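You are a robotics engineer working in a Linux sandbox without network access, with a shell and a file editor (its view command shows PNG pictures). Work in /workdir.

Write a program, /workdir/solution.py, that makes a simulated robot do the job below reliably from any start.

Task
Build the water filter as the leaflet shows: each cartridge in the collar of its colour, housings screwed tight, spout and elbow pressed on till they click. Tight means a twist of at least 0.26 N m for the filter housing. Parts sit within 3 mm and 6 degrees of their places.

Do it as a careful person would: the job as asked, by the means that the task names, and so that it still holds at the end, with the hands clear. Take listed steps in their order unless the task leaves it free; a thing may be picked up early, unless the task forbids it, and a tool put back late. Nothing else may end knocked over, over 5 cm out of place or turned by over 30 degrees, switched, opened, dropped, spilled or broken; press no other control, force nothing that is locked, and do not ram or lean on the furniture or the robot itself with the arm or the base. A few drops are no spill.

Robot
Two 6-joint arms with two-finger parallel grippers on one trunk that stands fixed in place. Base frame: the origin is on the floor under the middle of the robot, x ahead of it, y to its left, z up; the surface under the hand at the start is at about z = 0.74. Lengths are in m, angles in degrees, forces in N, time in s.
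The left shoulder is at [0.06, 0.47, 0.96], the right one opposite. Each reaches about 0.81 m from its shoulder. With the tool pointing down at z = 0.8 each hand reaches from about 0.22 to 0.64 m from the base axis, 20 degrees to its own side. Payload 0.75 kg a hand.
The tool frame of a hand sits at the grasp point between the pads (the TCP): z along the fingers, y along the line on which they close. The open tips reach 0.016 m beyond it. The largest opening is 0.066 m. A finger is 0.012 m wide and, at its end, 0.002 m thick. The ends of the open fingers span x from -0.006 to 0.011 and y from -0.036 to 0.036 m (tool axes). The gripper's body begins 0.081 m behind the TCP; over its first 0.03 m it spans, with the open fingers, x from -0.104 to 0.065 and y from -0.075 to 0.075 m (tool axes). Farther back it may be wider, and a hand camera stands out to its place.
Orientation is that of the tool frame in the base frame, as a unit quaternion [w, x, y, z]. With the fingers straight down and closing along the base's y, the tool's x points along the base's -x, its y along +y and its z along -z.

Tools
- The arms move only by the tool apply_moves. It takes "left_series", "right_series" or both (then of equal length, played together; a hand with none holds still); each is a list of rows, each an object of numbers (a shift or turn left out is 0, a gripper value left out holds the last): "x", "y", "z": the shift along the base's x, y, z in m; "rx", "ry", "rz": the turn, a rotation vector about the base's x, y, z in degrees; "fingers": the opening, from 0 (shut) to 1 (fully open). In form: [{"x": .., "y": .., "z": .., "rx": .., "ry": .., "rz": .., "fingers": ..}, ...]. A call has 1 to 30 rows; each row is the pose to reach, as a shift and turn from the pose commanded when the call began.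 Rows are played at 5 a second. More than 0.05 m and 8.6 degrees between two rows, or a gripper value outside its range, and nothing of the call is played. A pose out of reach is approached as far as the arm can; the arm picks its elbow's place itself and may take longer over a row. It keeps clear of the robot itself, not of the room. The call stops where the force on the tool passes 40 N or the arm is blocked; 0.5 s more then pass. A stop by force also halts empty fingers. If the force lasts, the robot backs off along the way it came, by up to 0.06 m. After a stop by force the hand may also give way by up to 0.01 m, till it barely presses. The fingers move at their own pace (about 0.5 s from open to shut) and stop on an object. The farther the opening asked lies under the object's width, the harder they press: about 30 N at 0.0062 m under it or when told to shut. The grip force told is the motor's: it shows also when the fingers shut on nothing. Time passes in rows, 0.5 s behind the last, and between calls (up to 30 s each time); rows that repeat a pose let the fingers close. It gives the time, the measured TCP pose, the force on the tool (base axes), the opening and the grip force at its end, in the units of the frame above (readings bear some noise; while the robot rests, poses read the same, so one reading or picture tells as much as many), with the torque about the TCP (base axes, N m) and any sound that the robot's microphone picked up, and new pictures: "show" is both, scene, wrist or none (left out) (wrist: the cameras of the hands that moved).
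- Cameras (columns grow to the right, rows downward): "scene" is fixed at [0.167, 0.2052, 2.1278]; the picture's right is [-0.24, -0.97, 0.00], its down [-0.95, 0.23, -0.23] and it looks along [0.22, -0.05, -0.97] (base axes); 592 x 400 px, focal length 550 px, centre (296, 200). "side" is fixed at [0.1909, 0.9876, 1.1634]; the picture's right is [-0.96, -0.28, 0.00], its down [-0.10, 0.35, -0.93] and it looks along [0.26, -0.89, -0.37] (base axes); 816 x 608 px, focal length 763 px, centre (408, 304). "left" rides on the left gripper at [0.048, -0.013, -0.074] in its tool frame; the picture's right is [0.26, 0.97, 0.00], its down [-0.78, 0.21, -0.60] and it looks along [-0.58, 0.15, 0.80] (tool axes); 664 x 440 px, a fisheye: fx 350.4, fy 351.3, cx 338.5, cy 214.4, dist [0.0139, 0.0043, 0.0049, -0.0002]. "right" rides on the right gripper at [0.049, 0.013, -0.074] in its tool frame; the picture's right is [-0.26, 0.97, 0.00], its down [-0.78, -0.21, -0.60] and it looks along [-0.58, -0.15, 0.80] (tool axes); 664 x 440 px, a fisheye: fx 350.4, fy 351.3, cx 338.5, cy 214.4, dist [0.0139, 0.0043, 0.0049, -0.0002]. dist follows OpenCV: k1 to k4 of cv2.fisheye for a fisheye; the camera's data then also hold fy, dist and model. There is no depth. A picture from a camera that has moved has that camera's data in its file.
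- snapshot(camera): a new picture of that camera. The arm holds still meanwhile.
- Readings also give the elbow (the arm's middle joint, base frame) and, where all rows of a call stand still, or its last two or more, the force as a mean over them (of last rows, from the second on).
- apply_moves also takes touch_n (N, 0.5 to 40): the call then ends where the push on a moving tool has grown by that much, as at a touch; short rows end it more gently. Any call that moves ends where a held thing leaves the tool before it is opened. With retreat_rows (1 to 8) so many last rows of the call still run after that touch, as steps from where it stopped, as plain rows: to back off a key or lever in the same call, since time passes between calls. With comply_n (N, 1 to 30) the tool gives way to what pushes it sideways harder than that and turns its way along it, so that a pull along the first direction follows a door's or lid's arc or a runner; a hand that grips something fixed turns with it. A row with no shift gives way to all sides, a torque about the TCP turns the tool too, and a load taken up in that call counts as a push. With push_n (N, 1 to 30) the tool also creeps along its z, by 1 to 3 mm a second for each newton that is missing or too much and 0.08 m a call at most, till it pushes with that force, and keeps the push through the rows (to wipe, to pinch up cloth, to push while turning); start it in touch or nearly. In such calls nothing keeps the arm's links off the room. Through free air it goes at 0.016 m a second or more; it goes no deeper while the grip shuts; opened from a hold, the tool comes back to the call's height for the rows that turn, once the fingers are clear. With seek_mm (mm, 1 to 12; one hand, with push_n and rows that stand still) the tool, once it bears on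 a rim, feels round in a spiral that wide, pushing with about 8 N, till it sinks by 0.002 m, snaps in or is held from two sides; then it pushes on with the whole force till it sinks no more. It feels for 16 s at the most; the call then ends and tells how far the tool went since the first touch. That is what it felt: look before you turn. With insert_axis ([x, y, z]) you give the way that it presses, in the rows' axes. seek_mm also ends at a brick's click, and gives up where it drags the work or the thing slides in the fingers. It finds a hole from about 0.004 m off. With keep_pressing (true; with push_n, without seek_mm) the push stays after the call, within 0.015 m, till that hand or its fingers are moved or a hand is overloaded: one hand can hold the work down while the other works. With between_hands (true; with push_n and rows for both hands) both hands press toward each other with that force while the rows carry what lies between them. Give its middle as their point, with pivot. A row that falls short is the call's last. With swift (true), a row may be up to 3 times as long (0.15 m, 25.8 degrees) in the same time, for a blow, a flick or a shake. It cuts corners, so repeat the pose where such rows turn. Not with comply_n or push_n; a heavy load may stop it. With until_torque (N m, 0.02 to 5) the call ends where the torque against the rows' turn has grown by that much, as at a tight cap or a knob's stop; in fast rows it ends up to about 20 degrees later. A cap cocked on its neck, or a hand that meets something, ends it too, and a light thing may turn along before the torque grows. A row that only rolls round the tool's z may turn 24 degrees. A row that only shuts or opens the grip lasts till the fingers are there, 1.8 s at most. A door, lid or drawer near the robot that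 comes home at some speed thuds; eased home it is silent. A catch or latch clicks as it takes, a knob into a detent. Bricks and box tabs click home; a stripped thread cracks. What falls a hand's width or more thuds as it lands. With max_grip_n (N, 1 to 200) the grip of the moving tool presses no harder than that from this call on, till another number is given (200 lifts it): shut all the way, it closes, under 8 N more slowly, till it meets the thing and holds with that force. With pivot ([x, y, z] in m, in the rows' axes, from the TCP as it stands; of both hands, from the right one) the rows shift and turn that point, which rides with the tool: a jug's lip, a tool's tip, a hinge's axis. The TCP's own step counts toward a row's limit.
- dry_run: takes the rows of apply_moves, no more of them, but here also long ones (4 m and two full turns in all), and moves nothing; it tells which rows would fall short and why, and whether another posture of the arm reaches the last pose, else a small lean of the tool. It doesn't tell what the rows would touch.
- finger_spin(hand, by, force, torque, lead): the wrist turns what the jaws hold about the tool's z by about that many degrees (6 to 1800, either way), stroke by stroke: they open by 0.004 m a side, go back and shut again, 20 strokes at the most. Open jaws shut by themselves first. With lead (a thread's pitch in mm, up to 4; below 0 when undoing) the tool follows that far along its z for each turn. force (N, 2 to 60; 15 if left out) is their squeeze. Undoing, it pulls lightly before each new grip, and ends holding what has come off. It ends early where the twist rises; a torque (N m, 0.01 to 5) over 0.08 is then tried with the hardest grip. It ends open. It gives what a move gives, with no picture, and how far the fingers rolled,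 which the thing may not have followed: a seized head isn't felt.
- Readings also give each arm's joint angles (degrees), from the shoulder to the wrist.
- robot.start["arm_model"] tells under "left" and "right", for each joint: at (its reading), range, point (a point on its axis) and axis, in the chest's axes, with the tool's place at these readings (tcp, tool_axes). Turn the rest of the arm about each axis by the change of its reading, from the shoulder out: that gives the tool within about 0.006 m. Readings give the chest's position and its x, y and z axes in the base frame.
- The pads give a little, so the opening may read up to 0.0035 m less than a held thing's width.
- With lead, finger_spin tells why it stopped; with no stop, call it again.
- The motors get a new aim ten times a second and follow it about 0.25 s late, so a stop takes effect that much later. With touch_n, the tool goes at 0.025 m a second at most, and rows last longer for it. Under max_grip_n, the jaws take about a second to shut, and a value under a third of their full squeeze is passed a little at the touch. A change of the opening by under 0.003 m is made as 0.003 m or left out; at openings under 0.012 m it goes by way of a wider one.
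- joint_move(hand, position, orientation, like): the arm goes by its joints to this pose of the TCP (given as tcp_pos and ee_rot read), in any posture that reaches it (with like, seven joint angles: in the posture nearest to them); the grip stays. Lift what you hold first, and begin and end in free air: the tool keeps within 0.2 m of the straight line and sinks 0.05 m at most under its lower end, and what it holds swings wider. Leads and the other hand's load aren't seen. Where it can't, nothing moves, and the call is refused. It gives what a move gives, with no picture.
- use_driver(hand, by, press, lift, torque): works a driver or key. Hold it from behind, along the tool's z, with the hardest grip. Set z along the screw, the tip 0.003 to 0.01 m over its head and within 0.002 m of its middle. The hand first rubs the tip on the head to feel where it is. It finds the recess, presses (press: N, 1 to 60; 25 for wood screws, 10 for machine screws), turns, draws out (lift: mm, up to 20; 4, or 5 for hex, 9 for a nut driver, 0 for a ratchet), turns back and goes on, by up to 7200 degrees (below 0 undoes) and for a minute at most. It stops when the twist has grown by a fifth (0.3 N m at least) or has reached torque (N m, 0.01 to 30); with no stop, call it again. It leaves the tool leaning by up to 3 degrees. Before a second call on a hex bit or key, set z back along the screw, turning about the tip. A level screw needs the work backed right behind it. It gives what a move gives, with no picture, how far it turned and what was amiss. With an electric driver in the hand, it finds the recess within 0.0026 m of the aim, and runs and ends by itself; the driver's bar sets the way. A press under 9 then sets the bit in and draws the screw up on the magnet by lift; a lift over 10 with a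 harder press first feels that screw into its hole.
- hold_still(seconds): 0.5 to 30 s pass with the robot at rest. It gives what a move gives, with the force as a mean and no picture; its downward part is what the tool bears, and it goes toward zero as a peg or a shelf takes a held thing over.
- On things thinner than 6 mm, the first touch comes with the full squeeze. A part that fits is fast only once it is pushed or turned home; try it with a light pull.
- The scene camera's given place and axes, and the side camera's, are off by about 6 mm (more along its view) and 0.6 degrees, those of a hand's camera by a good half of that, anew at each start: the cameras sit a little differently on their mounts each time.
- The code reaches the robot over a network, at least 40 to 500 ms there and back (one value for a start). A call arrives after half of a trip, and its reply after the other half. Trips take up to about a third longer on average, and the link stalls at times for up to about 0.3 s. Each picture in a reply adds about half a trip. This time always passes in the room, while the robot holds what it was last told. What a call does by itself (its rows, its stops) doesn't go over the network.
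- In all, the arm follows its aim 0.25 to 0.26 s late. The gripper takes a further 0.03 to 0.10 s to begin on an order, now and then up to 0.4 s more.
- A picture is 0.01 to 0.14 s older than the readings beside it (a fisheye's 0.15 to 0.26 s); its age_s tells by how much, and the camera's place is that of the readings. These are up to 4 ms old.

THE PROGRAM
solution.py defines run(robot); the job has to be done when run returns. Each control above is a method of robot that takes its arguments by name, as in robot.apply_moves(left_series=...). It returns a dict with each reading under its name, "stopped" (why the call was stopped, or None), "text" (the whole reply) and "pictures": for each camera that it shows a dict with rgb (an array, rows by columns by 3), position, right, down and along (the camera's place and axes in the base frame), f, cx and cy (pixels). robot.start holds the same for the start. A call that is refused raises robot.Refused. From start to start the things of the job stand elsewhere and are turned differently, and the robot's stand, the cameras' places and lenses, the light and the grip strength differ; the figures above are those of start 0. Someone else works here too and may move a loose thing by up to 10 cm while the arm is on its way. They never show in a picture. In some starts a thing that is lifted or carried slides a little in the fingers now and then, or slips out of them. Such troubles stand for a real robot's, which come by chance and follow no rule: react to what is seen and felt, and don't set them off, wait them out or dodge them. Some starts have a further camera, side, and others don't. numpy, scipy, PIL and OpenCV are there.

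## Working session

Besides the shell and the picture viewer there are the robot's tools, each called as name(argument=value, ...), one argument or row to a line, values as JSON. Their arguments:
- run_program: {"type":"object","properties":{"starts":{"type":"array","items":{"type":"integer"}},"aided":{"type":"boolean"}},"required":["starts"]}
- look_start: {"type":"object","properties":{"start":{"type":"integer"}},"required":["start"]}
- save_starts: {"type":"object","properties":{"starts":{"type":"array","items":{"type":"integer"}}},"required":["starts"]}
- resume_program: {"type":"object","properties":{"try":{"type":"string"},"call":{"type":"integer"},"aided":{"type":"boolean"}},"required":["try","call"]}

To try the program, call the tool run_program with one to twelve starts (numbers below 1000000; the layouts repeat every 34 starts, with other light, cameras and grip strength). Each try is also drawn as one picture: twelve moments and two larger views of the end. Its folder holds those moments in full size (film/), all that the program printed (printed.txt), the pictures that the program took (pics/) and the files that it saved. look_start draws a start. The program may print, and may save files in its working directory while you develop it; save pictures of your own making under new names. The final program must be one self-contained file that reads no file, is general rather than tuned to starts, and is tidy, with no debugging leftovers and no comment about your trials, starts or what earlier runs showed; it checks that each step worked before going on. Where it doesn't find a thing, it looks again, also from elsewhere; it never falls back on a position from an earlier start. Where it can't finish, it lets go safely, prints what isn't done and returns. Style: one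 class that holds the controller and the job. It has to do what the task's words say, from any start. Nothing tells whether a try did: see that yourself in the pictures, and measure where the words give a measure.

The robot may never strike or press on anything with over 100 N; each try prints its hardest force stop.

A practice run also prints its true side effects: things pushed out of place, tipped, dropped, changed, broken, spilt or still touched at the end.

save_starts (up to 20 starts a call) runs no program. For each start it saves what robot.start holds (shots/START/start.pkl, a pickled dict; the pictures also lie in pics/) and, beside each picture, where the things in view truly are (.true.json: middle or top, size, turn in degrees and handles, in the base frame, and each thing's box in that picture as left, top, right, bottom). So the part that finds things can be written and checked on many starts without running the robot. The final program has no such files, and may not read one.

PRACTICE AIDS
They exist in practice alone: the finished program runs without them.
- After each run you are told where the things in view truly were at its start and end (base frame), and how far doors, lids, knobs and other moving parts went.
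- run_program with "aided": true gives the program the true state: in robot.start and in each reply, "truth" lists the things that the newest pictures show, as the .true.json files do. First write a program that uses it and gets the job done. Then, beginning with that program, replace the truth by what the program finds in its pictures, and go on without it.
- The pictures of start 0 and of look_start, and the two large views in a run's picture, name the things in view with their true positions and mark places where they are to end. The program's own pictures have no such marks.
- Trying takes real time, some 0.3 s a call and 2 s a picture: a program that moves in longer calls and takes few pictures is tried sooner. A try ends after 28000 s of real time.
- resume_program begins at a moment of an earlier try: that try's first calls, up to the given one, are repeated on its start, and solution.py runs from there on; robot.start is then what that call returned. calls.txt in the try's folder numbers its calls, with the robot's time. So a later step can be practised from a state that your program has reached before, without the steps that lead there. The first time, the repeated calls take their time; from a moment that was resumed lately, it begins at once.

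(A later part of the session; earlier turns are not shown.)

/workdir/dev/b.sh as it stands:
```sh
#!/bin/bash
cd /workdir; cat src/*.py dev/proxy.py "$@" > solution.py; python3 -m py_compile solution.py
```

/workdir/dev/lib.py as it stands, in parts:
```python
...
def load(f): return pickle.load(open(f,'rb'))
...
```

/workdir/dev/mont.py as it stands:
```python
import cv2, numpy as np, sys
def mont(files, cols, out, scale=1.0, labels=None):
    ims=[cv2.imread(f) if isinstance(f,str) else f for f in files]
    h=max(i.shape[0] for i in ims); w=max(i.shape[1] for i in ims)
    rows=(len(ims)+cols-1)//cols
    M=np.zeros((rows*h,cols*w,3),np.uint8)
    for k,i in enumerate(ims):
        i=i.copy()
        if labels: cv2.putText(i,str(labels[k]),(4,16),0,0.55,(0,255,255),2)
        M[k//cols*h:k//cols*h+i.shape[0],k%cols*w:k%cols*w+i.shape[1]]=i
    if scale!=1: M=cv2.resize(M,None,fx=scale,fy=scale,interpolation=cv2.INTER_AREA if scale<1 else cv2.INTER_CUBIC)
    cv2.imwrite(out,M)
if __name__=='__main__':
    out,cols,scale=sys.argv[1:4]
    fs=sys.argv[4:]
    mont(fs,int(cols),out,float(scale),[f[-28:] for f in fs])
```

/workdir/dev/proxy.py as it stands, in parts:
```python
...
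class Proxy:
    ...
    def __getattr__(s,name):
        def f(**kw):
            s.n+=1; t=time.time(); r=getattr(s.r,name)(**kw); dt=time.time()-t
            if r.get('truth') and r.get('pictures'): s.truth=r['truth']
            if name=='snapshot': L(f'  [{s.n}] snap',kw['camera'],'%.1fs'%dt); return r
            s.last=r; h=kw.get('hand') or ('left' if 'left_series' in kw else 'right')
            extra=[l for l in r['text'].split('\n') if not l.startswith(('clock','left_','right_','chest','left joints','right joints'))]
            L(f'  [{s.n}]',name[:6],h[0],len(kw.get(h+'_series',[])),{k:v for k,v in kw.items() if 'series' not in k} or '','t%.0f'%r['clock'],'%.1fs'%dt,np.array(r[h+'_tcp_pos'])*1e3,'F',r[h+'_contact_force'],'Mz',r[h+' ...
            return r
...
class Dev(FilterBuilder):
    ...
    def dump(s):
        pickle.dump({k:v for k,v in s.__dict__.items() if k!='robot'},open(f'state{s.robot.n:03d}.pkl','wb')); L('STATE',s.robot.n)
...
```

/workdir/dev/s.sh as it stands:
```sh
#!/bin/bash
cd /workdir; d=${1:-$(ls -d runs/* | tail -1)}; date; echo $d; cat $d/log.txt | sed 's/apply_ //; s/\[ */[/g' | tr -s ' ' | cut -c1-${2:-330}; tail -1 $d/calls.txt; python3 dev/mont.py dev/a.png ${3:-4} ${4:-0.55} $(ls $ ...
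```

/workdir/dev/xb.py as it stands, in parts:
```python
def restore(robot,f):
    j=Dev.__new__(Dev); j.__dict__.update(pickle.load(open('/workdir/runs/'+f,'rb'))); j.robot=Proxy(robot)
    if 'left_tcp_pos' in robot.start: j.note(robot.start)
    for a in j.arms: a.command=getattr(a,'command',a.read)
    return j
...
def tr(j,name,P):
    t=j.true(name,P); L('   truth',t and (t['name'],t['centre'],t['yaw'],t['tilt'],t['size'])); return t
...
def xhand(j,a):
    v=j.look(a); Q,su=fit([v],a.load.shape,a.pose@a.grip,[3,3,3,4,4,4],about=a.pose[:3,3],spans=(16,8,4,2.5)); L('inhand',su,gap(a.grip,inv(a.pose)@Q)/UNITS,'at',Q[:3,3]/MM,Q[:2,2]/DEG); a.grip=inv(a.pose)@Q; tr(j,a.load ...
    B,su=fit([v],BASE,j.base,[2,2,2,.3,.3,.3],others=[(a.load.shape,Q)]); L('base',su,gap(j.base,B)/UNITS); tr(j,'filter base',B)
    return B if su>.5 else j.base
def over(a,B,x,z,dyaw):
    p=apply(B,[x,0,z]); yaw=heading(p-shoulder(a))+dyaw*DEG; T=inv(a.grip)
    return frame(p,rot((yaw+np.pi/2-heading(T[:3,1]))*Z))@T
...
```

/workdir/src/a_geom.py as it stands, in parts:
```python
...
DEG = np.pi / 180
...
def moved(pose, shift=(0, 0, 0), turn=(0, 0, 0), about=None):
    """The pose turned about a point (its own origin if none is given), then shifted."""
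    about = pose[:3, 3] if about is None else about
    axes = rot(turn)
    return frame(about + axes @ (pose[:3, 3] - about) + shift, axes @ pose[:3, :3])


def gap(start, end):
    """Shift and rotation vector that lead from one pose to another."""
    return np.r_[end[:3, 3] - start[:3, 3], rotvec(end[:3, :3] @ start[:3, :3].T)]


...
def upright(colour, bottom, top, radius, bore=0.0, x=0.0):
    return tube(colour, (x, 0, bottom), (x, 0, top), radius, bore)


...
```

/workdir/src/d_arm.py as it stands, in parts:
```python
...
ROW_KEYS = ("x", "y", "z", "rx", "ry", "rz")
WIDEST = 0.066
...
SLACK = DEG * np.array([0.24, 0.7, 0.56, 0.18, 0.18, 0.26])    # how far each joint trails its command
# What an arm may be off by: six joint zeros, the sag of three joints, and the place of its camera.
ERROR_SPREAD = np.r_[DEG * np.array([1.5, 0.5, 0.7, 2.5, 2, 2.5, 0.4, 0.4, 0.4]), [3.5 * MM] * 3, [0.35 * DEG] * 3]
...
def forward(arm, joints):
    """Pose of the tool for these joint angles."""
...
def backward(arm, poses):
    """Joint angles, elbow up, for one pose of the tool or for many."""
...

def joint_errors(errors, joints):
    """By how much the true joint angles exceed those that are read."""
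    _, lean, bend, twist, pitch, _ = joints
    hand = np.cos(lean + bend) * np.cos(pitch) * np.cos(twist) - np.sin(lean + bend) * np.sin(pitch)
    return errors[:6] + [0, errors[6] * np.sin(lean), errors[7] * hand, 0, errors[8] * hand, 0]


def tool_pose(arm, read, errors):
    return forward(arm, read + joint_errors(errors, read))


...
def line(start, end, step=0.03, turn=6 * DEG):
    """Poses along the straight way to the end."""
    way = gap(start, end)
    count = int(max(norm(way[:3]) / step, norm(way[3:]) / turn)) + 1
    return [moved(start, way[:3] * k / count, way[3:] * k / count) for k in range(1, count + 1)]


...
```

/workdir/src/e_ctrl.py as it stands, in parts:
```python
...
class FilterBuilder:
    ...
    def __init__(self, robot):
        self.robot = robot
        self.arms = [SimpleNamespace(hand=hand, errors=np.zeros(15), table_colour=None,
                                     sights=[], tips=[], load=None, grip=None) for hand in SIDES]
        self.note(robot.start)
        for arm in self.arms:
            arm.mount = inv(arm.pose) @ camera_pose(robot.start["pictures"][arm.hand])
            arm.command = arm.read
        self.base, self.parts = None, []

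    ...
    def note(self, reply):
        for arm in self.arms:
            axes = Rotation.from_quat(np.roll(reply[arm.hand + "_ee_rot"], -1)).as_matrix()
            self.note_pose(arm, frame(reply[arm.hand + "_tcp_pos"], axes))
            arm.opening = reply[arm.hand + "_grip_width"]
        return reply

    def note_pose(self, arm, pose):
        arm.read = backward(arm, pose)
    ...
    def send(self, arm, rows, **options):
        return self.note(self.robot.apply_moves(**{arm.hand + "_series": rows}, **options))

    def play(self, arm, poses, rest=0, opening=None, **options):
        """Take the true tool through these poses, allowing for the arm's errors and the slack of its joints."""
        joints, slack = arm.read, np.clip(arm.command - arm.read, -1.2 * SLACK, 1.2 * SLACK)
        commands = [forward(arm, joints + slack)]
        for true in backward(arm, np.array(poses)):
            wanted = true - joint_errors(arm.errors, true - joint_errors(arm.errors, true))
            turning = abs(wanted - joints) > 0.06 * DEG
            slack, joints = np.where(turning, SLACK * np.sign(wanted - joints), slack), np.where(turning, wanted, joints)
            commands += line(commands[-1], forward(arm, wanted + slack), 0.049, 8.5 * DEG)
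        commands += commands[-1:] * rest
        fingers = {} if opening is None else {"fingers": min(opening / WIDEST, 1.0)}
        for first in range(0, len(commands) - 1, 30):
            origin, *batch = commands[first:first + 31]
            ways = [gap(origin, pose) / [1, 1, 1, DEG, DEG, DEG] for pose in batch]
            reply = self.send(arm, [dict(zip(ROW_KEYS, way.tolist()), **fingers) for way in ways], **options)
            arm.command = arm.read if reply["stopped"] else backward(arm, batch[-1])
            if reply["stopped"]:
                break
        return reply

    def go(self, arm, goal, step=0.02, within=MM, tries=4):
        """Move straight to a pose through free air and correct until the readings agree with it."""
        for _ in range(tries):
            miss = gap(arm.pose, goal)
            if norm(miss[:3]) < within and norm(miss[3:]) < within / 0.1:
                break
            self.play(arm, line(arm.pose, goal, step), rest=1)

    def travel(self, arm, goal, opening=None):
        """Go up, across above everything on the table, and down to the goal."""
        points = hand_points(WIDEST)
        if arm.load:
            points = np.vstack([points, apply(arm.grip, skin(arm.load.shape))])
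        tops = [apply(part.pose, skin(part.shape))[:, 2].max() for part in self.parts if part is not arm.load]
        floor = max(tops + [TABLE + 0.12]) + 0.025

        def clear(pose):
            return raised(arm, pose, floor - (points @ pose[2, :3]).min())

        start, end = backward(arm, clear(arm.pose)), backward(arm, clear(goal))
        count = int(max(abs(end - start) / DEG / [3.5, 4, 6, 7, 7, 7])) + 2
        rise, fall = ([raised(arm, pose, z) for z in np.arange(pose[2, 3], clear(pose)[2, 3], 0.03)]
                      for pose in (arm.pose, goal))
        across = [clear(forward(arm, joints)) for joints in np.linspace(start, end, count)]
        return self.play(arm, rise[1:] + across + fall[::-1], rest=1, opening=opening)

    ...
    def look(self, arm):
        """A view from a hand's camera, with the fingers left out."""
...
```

View /workdir/dev/a.png

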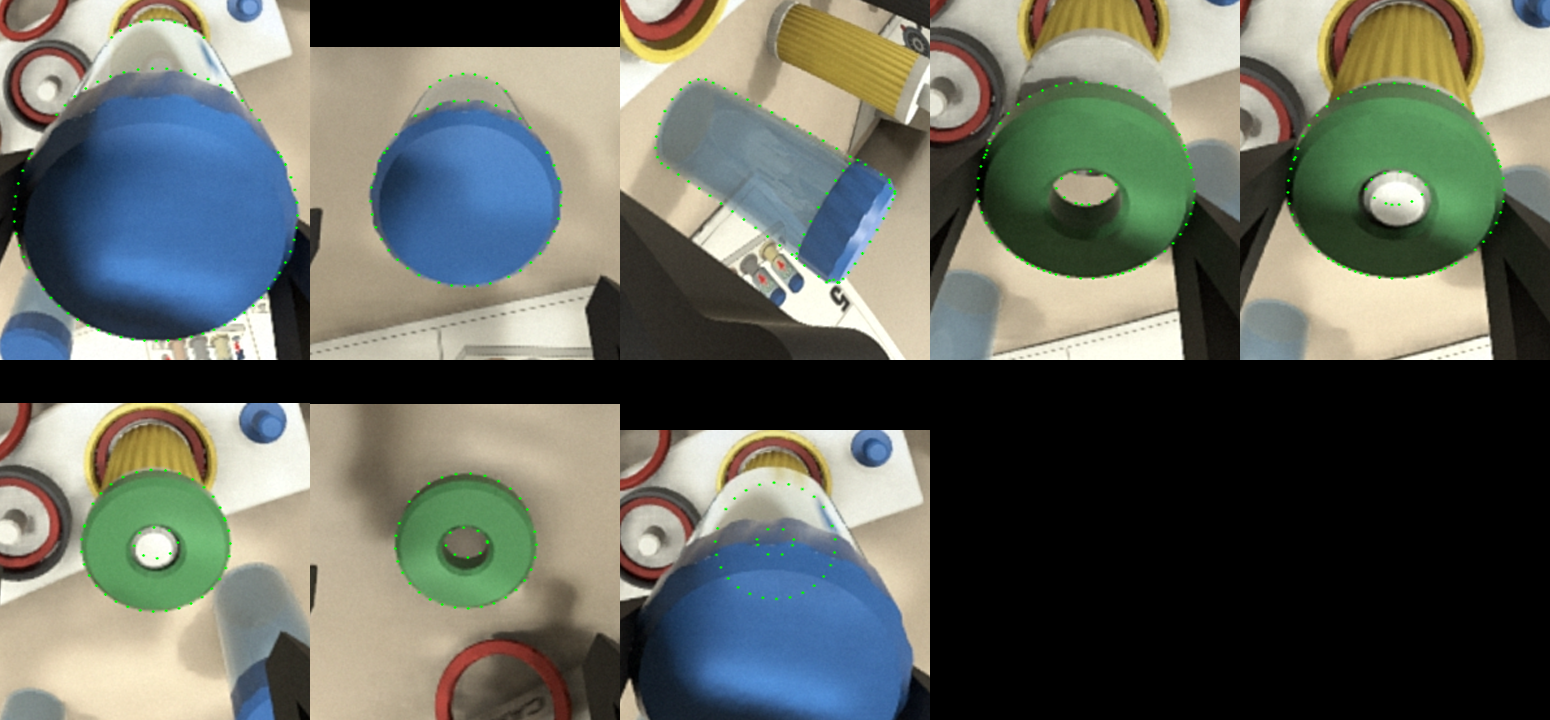

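```bash
cd /workdir && python3 - <<'EOF'
p='/workdir/src/b_shapes.py'; s=open(p).read()
old=s[s.index('RING = '):s.index('ELBOW = ')]
s=s.replace(old,'''RING = [upright("green", 1.6, 10.4, 22.6, 7.4), upright("green", 0, 12, 21.1, 8.7)]
HOUSING = [upright("glass", 0, 94.5, 27.8), upright("blue", 94.5, 112, 28.1), upright("blue", 112, 117, 25.3)]
''')
open(p,'w').write(s)
p='/workdir/src/d_arm.py'; s=open(p).read()
s=s.replace(s[s.index('SLACK = '):s.index('# What an arm')],'')
old=s[s.index('def joint_errors'):s.index('def tool_pose')]
s=s.replace(old,'''def levers(joints):
    """How far the upper arm, the forearm and the hand stick out level, each as a share of its length."""
    _, lean, bend, twist, pitch, _ = joints
    fore = lean + bend
    return np.sin(lean), np.cos(fore), np.cos(fore) * np.cos(pitch) - np.sin(fore) * np.sin(pitch) * np.cos(twist)


def droop(joints):
    """How far the joints give way under the arm's weight."""
    upper, fore, hand = levers(joints)
    return DEG * np.array([0, upper + 0.36 * fore + 0.14 * hand, 0.74 * fore, 0, 0.23 * hand, 0])


def friction(joints):
    """How far turning joints trail their command."""
    return DEG * np.array([0.21, 0.4 + 0.5 * levers(joints)[0], 0.48, 0.15, 0.12, 0.33])


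def joint_errors(errors, joints):
    """By how much the true joint angles exceed those that are read."""
    upper, _, hand = levers(joints)
    return errors[:6] + [0, errors[6] * upper, errors[7] * hand, 0, errors[8] * hand, 0]


''')
open(p,'w').write(s)
p='/workdir/src/e_ctrl.py'; s=open(p).read()
old=s[s.index('    def play('):s.index('    def go(')]
s=s.replace(old,'''    def play(self, arm, poses, rest=1, opening=None, free=True, **options):
        """Take the true tool through these poses, allowing for the errors, droop and friction of the joints."""
        joints, commands = arm.read, [arm.command]
        lead = np.clip(backward(arm, arm.command) + droop(joints) - joints, -friction(joints), friction(joints))
        for true in backward(arm, np.array(poses)):
            wanted = true - joint_errors(arm.errors, true - joint_errors(arm.errors, true))
            turning = abs(wanted - joints) > 0.08 * DEG
            lead = np.where(turning, friction(wanted) * np.sign(wanted - joints), lead)
            joints = np.where(turning, wanted, joints)
            commands += line(commands[-1], forward(arm, wanted + lead - droop(wanted)), 0.049, 8.5 * DEG)
        commands += commands[-1:] * rest
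        fingers = {} if opening is None else {"fingers": min(opening / WIDEST, 1.0)}
        for first in range(0, len(commands) - 1, 30):
            origin, *batch = commands[first:first + 31]
            ways = [gap(origin, pose) / [1, 1, 1, DEG, DEG, DEG] for pose in batch]
            reply = self.send(arm, [dict(zip(ROW_KEYS, way.tolist()), **fingers) for way in ways], **options)
            if reply["stopped"] or "out of reach" in reply["text"]:
                arm.command = forward(arm, arm.read - droop(arm.read) / 2)
                return False
        arm.command = commands[-1]
        if free:
            miss = 0.7 * gap(forward(arm, wanted), forward(arm, arm.read))
            arm.command = moved(arm.command, miss[:3], miss[3:])
        return True

''')
s=s.replace('arm.command = arm.read\n','arm.command = forward(arm, arm.read - droop(arm.read))\n').replace(', rest=1)',')').replace('rest=1, opening=opening','opening=opening')
s=s.replace('''        return reply

    def note_pose''','''        self.reply = reply
        return reply

    def note_pose''')
open(p,'w').write(s)
p='/workdir/dev/xb.py'; s=open(p).read()
s=s.replace("a.command=getattr(a,'command',a.read)","a.command=a.command if np.shape(getattr(a,'command',0))==(4,4) else forward(a,a.read-droop(a.read))")
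open(p,'w').write(s)
p='/workdir/dev/proxy.py'; s=open(p).read()
s=s.replace("r['stopped'] or '',*extra","*extra"); open(p,'w').write(s)
EOF
cat > dev/x2.py <<'EOF'
def run(robot):
    j=restore(robot,'009_start2/state047.pkl'); a=j.arms[0]; a.load.shape=HOUSING
    a.grip=pickle.load(open('/workdir/runs/009_start2/v043.pkl','rb'))['grip']; B=xhand(j,a); j.base=B
    j.play(a,line(a.pose,over(a,B,-.082,.09,0),.01)+[over(a,B,-.082,z,0) for z in(.075,.06,.045)]); xhand(j,a)
    j.play(a,line(a.pose,over(a,B,-.082,.026,0),.005),free=False); xhand(j,a); j.dump()
    for k in range(2):
        j.send(a,[dict(rz=-8.*i) for i in range(1,11)],until_torque=.4); xhand(j,a)
    j.note(j.robot.finger_spin(hand='left',by=720,force=25,torque=.4,lead=3)); j.look(a); tr(j,'filter housing',a.pose); tr(j,'filter base',a.pose)
EOF
dev/b.sh dev/xb.py dev/x2.py
```

```text
(no output)
```

resume_program(
  try="009_start2",
  call=131,
  aided=true,
)

```text
start 2: the program ran to its end; ended at 374 s after 11 calls; force stops 0; side effects: none; picture: runs/011_start2/film.png
truly, at the start (base frame, m): filter base middle [0.459, 0.104, 0.763], turned -88.0 degrees; housing seal middle [0.341, 0.406, 0.743], turned -105.0 degrees; sediment cartridge middle [0.568, 0.318, 0.795], turned 88.0 degrees; centring ring middle [0.343, 0.137, 0.746], turned -102.0 degrees; housing seal middle [0.324, 0.237, 0.743], turned -84.0 degrees; carbon cartridge middle [0.551, 0.399, 0.795], turned -113.0 degrees; centring ring middle [0.329, -0.042, 0.746], turned 153.0 degrees; housing seal middle [0.289, 0.325, 0.743], turned -88.0 degrees; resin cartridge middle [0.436, 0.317, 0.795], turned -106.0 degrees; centring ring middle [0.384, -0.214, 0.746], turned -116.0 degrees;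 filter housing middle [0.576, 0.214, 0.798], turned -114.0 degrees; filter housing middle [0.619, 0.019, 0.798], turned -121.0 degrees; filter housing middle [0.571, -0.21, 0.798], turned 109.0 degrees; inlet elbow middle [0.355, 0.314, 0.755], turned -53.0 degrees; swivel spout middle [0.381, -0.178, 0.752], turned 77.0 degrees; knurled clamp nut middle [0.393, -0.285, 0.753], turned -90.0 degrees
truly, at the end (base frame, m): filter base middle [0.46, 0.103, 0.763], turned -88.0 degrees; housing seal middle [0.457, 0.186, 0.769], turned -128.0 degrees; sediment cartridge middle [0.457, 0.188, 0.823], turned -27.0 degrees; centring ring middle [0.457, 0.192, 0.873], turned 148.0 degrees; housing seal middle [0.459, 0.102, 0.769], turned -85.0 degrees; carbon cartridge middle [0.551, 0.399, 0.795], turned -113.0 degrees; centring ring middle [0.329, -0.042, 0.746], turned 153.0 degrees; housing seal middle [0.402, 0.113, 0.76], turned -85.0 degrees; resin cartridge middle [0.436, 0.317, 0.795], turned -106.0 degrees; centring ring middle [0.384, -0.214, 0.746], turned -116.0 degrees; filter housing middle [0.457, 0.188, 0.833], turned 29.0 degrees; filter housing middle [0.619, 0.019, 0.798], turned -121.0 degrees; filter housing middle [0.571, -0.21, 0.798], turned 109.0 degrees; inlet elbow middle [0.355, 0.314, 0.755], turned -53.0 degrees; swivel spout middle [0.381, -0.178, 0.752], turned 77.0 degrees; tall thumb nut middle [0.328, 0.483, 0.775], turned -90.0 degrees
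```

```bash
cd /workdir && dev/s.sh "" 600
```

```text
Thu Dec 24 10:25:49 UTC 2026
runs/011_start2
 [1] snap left 2.8s
inhand 0.5289855072463768 [-5.7 -6.4 2.9 4.8 -0. 0.4] at [458.6 174.7 852.3] [-1.2 5.3]
 truth ('filter housing', [0.454, 0.185, 0.915], -123.0, 4, [0.056, 0.056, 0.117])
base 0.8170212765957446 [1. -0.8 0.2 0.1 -0.1 0.4]
 truth ('filter base', [0.459, 0.103, 0.763], -88.0, 0, [0.33, 0.092, 0.046])
 [2] l 7 t294 8.3s [451.9 180.1 895.4] F [2.6, -1.0, 2.8] Mz -0.07 w55.0/33
 miss [-2.4 -2.6 -7.3 0.2 0.7 -0. ]
 [3] snap left 3.2s
inhand 0.5763888888888888 [10.3 -2.9 -3. 1.5 5.1 -0.6] at [443.8 185.1 781. ] [5.6 -1.9]
 truth ('filter housing', [0.451, 0.185, 0.841], -123.0, 5, [0.056, 0.056, 0.117])
base 0.8346456692913385 [-0.1 0.2 -0.3 0.1 0. -0. ]
 truth ('filter base', [0.459, 0.103, 0.763], -88.0, 0, [0.33, 0.092, 0.046])
 [4] l 4 t297 6.2s [451.5 179.5 888.1] F [4.4, -3.9, 6.5] Mz -0.1 w55.0/33
 miss [-2.9 -2.9 6.7 -0.5 0. -0.5]
 [5] snap left 3.1s
inhand 0.5286624203821656 [8.2 -0.7 -1.1 0.8 5.1 1.2] at [447.8 184.3 773.5] [4.5 -2.1]
 truth ('filter housing', [0.455, 0.184, 0.834], -123.0, 7, [0.056, 0.056, 0.117])
base 0.9080459770114943 [0.1 0.3 -0.4 -0.1 -0.1 -0.1]
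 truth ('filter base', [0.459, 0.103, 0.763], -88.0, 0, [0.33, 0.092, 0.046])
STATE 5
 [6] l 10 {'until_torque': 0.4} t301 13.5s [448.4 182.7 887.5] F [-10.7, 5.8, 1.0] Mz 0.15 w55.0/33
 [7] snap left 3.5s
inhand 0.5028248587570622 [12.3 8.1 -0.8 -4. 8.9 2.7] at [463.5 190.3 773.6] [-7.8 -9.1]
 truth ('filter housing', [0.455, 0.184, 0.834], 158.0, 6, [0.056, 0.056, 0.117])
base 0.8163265306122449 [0.2 -0.8 -0.5 -0.1 -0.1 -0. ]
 truth ('filter base', [0.46, 0.103, 0.763], -88.0, 0, [0.33, 0.092, 0.046])
 [8] l 10 {'until_torque': 0.4} t304 10.0s [456.2 194.4 887.3] F [-11.7, 11.2, 2.2] Mz 0.2 w55.0/33
 [9] snap left 2.8s
inhand 0.575 [-3.4 3.7 1.4 -2.4 -2.4 1.5] at [459.9 174.9 773.2] [-6. 9.5]
 truth ('filter housing', [0.457, 0.187, 0.834], 80.0, 7, [0.056, 0.056, 0.117])
base 0.7485380116959064 [-0.1 -1.1 -0.1 -0.1 -0.1 -0.1]
 truth ('filter base', [0.46, 0.103, 0.763], -88.0, 0, [0.33, 0.092, 0.046])
 [10] finger l 0 {'hand': 'left', 'by': 720, 'force': 25, 'torque': 0.4, 'lead': 3} t373 98.0s [457.1 194.9 883. ] F [-2.8, 2.2, 1.8] Mz 0.15 w65.9/0 fingers rolled: 54.0 strokes: 4
 [11] snap left 2.9s
 truth ('filter housing', [0.457, 0.188, 0.833], 29.0, 7, [0.056, 0.056, 0.117])
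 truth ('filter base', [0.46, 0.103, 0.763], -88.0, 0, [0.33, 0.092, 0.046])
142 373.9 s snapshot
```

```bash
cd /workdir; ls; ls src dev runs; wc -l src/* dev/*.py; cat src/a_geom.py src/b_shapes.py
```

```text
__pycache__
dev
pics
runs
shots
solution.py
src
start0
dev:
a.png
a_geom0.py
b.sh
base0.py
col.py
e1.py
e2.py
fits.pkl
fits2.pkl
kin0.py
lay.py
lib.py
m0.png
m1.png
mont.py
proxy.py
reach.py
rect.py
s.sh
t1.py
t10.py
t11.py
t12.py
t13.py
t14.py
t15.py
t16.py
t17.py
t18.py
t2.py
t3.py
t4.py
t5.py
t6.py
t7.py
t8.py
t9.py
tune.py
v0.py
x1.py
x2.py
x3.py
xb.py

runs:
003_start3
004_start0
005_start10
005_start2
005_start7
006_start2
007_start2
008_start2
009_start2
010_start2
010_start5
011_start2

src:
a_geom.py
b_shapes.py
c_vision.py
d_arm.py
e_ctrl.py
  152 src/a_geom.py
   28 src/b_shapes.py
  245 src/c_vision.py
  113 src/d_arm.py
  153 src/e_ctrl.py
  121 dev/a_geom0.py
   45 dev/base0.py
   26 dev/col.py
   31 dev/e1.py
   39 dev/e2.py
   23 dev/kin0.py
   22 dev/lay.py
   31 dev/lib.py
   16 dev/mont.py
   32 dev/proxy.py
   14 dev/reach.py
   18 dev/rect.py
   11 dev/t1.py
   14 dev/t10.py
   16 dev/t11.py
   10 dev/t12.py
   12 dev/t13.py
   17 dev/t14.py
    9 dev/t15.py
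   17 dev/t16.py
   13 dev/t17.py
   22 dev/t18.py
    8 dev/t2.py
   12 dev/t3.py
   27 dev/t4.py
   25 dev/t5.py
   21 dev/t6.py
   42 dev/t7.py
   11 dev/t8.py
   32 dev/t9.py
   17 dev/tune.py
   91 dev/v0.py
    9 dev/x1.py
    8 dev/x2.py
   14 dev/x3.py
   27 dev/xb.py
 1594 total
import itertools
from types import SimpleNamespace

import cv2
import numpy as np
from scipy.optimize import least_squares
from scipy.spatial.transform import Rotation

DEG = np.pi / 180
MM = 0.001
UNITS = np.array([MM] * 3 + [DEG] * 3)
X, Y, Z = np.eye(3)

TABLE = 0.74
BENCH = np.array([0.49, 0.1, TABLE])        # middle of the part of the table that the hands reach
BENCH_REACH = np.array([0.3, 0.52])


# ---------------------------------------------------------------- geometry

def rot(vector):
    """Rotation matrix of a rotation vector in radians."""
    return cv2.Rodrigues(np.asarray(vector, float))[0]


def rotvec(matrix):
    return Rotation.from_matrix(matrix).as_rotvec()


def frame(position=(0, 0, 0), axes=np.eye(3)):
    pose = np.eye(4)
    pose[:3, :3], pose[:3, 3] = axes, position
    return pose


def inv(pose):
    return frame(-pose[:3, :3].T @ pose[:3, 3], pose[:3, :3].T)


def apply(pose, points):
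    return np.asarray(points) @ pose[:3, :3].T + pose[:3, 3]


def moved(pose, shift=(0, 0, 0), turn=(0, 0, 0), about=None):
    """The pose turned about a point (its own origin if none is given), then shifted."""
    about = pose[:3, 3] if about is None else about
    axes = rot(turn)
    return frame(about + axes @ (pose[:3, 3] - about) + shift, axes @ pose[:3, :3])


def gap(start, end):
    """Shift and rotation vector that lead from one pose to another."""
    return np.r_[end[:3, 3] - start[:3, 3], rotvec(end[:3, :3] @ start[:3, :3].T)]


def norm(vector):
    return np.linalg.norm(vector, axis=-1)


def unit(vector):
    return vector / (norm(vector)[..., None] + 1e-12)


def wrap(angle):
    return (angle + np.pi) % (2 * np.pi) - np.pi


def heading(vector):
    return np.arctan2(vector[1], vector[0])


def level(angle):
    """Horizontal unit vector with this heading."""
    return np.stack([np.cos(angle), np.sin(angle), 0 * angle], -1)


def swing(start, end):
    """Smallest rotation vector that turns one direction into another."""
    axis = np.cross(start, end)
    return unit(axis) * np.arctan2(norm(axis), start @ end)


def ramp(value, zero, one):
    return np.clip((value - zero) / (one - zero), 0, 1)


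def tube(colour, start, end, radius, bore=0.0):
    """A solid or hollow cylinder of one colour, given in millimetres. A shape is a list of these."""
    start, end = np.array(start) * MM, np.array(end) * MM
    pose = frame(start, rot(swing(Z, unit(end - start + 1e-9 * X))))
    return SimpleNamespace(colour=colour, radius=radius * MM, bore=bore * MM, length=norm(end - start),
                           pose=pose, into=inv(pose), ends=np.array([start, end]))


def upright(colour, bottom, top, radius, bore=0.0, x=0.0):
    return tube(colour, (x, 0, bottom), (x, 0, top), radius, bore)


def ray_hits(piece, eye, rays):
    """Distance along each ray to a tube, infinite where it is missed."""
    eye, rays = apply(piece.into, eye), rays @ piece.pose[:3, :3] + 1e-12
    ends = np.sort([-eye[2] / rays[:, 2], (piece.length - eye[2]) / rays[:, 2]], 0)
    flat = rays[:, 0] ** 2 + rays[:, 1] ** 2
    middle = -(rays[:, :2] @ eye[:2]) / flat
    miss = eye[:2] @ eye[:2] - middle ** 2 * flat
    outer, inner = (np.sqrt(np.maximum(r ** 2 - miss, 0) / flat) for r in (piece.radius, piece.bore))
    near = np.maximum(ends[0], middle - outer)
    near = np.where(abs(near - middle) < inner, middle + inner, near)
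    return np.where((near < np.minimum(ends[1], middle + outer)) & (near > 0), near, np.inf)


def rims(piece, eye, spacing):
    """Points and tangents of every line that may bound a tube as seen from the eye."""
    eye = apply(piece.into, eye)
    step = spacing * norm(eye - Z * piece.length / 2)
    points, tangents = [], []
    for radius, z in itertools.product({piece.radius, piece.bore} - {0}, (0, piece.length)):
        angles = np.linspace(0, 2 * np.pi, int(np.clip(6.3 * radius / step, 8, 120)), endpoint=False)
        points.append(radius * level(angles) + z * Z)
        tangents.append(level(angles + np.pi / 2))
    if norm(eye[:2]) > piece.radius:
        count = int(np.clip(piece.length / step, 1, 60))
        heights = (np.arange(count)[:, None] + 0.5) / count * piece.length
        for side in (-1, 1):
            angle = heading(eye) + side * np.arccos(piece.radius / norm(eye[:2]))
            points.append(piece.radius * level(angle) + heights * Z)
            tangents.append(np.tile(Z, (count, 1)))
    return apply(piece.pose, np.vstack(points)), np.vstack(tangents) @ piece.pose[:3, :3].T


def distance(shape, pose, points):
    """Distance from points to a shape, negative inside it."""
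    points, least = apply(inv(pose), points), np.inf
    for piece in shape:
        local = apply(piece.into, points)
        out = norm(local[..., :2])
        aside = np.maximum(out - piece.radius, piece.bore - out if piece.bore else -1)
        beyond = abs(local[..., 2] - piece.length / 2) - piece.length / 2
        least = np.minimum(least, np.hypot(aside.clip(0), beyond.clip(0)) + np.maximum(aside, beyond).clip(max=0))
    return least


def skin(shape):
    """Points round the ends of a shape's pieces."""
    circle = level(np.arange(12) * 30 * DEG)
    return np.vstack([apply(piece.pose, piece.radius * circle + z * Z) for piece in shape for z in (0, piece.length)])


def grid(centre, reach, step):
    """Level grid of points round a centre; the reach is one length, or one each for x and y."""
    xs, ys = (np.arange(-round(r / step), round(r / step) + 1) * step for r in np.broadcast_to(reach, 2))
    return centre + xs[:, None, None] * X + ys[:, None] * Y


# ---------------------------------------------------------------- the parts

COLLARS = {"yellow": -0.082, "black": 0.0, "orange": 0.082}     # along the base, inlet to outlet
STUB = 0.143                                                    # inlet and outlet, from the base's middle
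DECK = 0.026                                                    # top of the base's slab

BASE = [upright("blue", 26, 29.5, 12, x=-143), upright("blue", 29.5, 44.5, 6, x=-143)] + [
    piece for colour, x in COLLARS.items() for piece in (
        upright(colour, 26, 36, 33.05, 28.4, x / MM), upright(colour, 36, 37.4, 33.05, 31.4, x / MM),
        upright("plain", 26, 44, 7, x=x / MM))]
SEAL = [upright("red", 1, 5, 28.05, 21.7)]
RING = [upright("green", 1.6, 10.4, 22.6, 7.4), upright("green", 0, 12, 21.1, 8.7)]
HOUSING = [upright("glass", 0, 94.5, 27.8), upright("blue", 94.5, 112, 28.1), upright("blue", 112, 117, 25.3)]
ELBOW = [upright("blue", 0, 29.8, 11.4), tube("blue", (0, 0, 21), (0, 26.3, 21), 4.5)]
CARTRIDGES = {colour: [upright("plain", 0, 8, 20.5), upright(colour, 8, 92, 20.2), upright("grey", 92, 99.5, 20.5),
                       upright("white", 99.5, 99.51, 20.5), upright("white", 99.51, 111, 6.5)] for colour in COLLARS}
NECK = [(0, 0, 26)] + [(0, -28.5 + 28.5 * np.cos(a), 123 + 28.5 * np.sin(a))
                       for a in np.linspace(0, np.pi, 7)] + [(0, -57, 108)]
SPOUT = [upright("chrome", 0, 26, 11.5)] + [tube("chrome", a, b, 4.5) for a, b in zip(NECK, NECK[1:])]

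# Straight edges of one finger in the tool frame, for a shut gripper, and its two convex pieces.
FINGER_EDGES = MM * np.array([[(9.1, 2.9, 15.3), (16.4, 17.7, -20.2)], [(0.6, -0.1, 16), (7.4, 0, 16)],
                              [(-20.4, 5.35, -38.7), (-1.5, 0.1, 14.2)]])
FINGER_PIECES = MM * np.array([
    [(9, 0, 16), (9, 2.5, 16), (-1, 0, 16), (-1, 2.5, 16), (21, 5, -42), (21, 27, -42), (-23, 6, -45), (-23, 28, -45)],
    [(28, 5, -42), (28, 29, -42), (30, 6, -62), (30, 36, -62), (-23, 6, -45), (-23, 29, -45), (-25, 6, -70), (-25, 40, -70)]])
```

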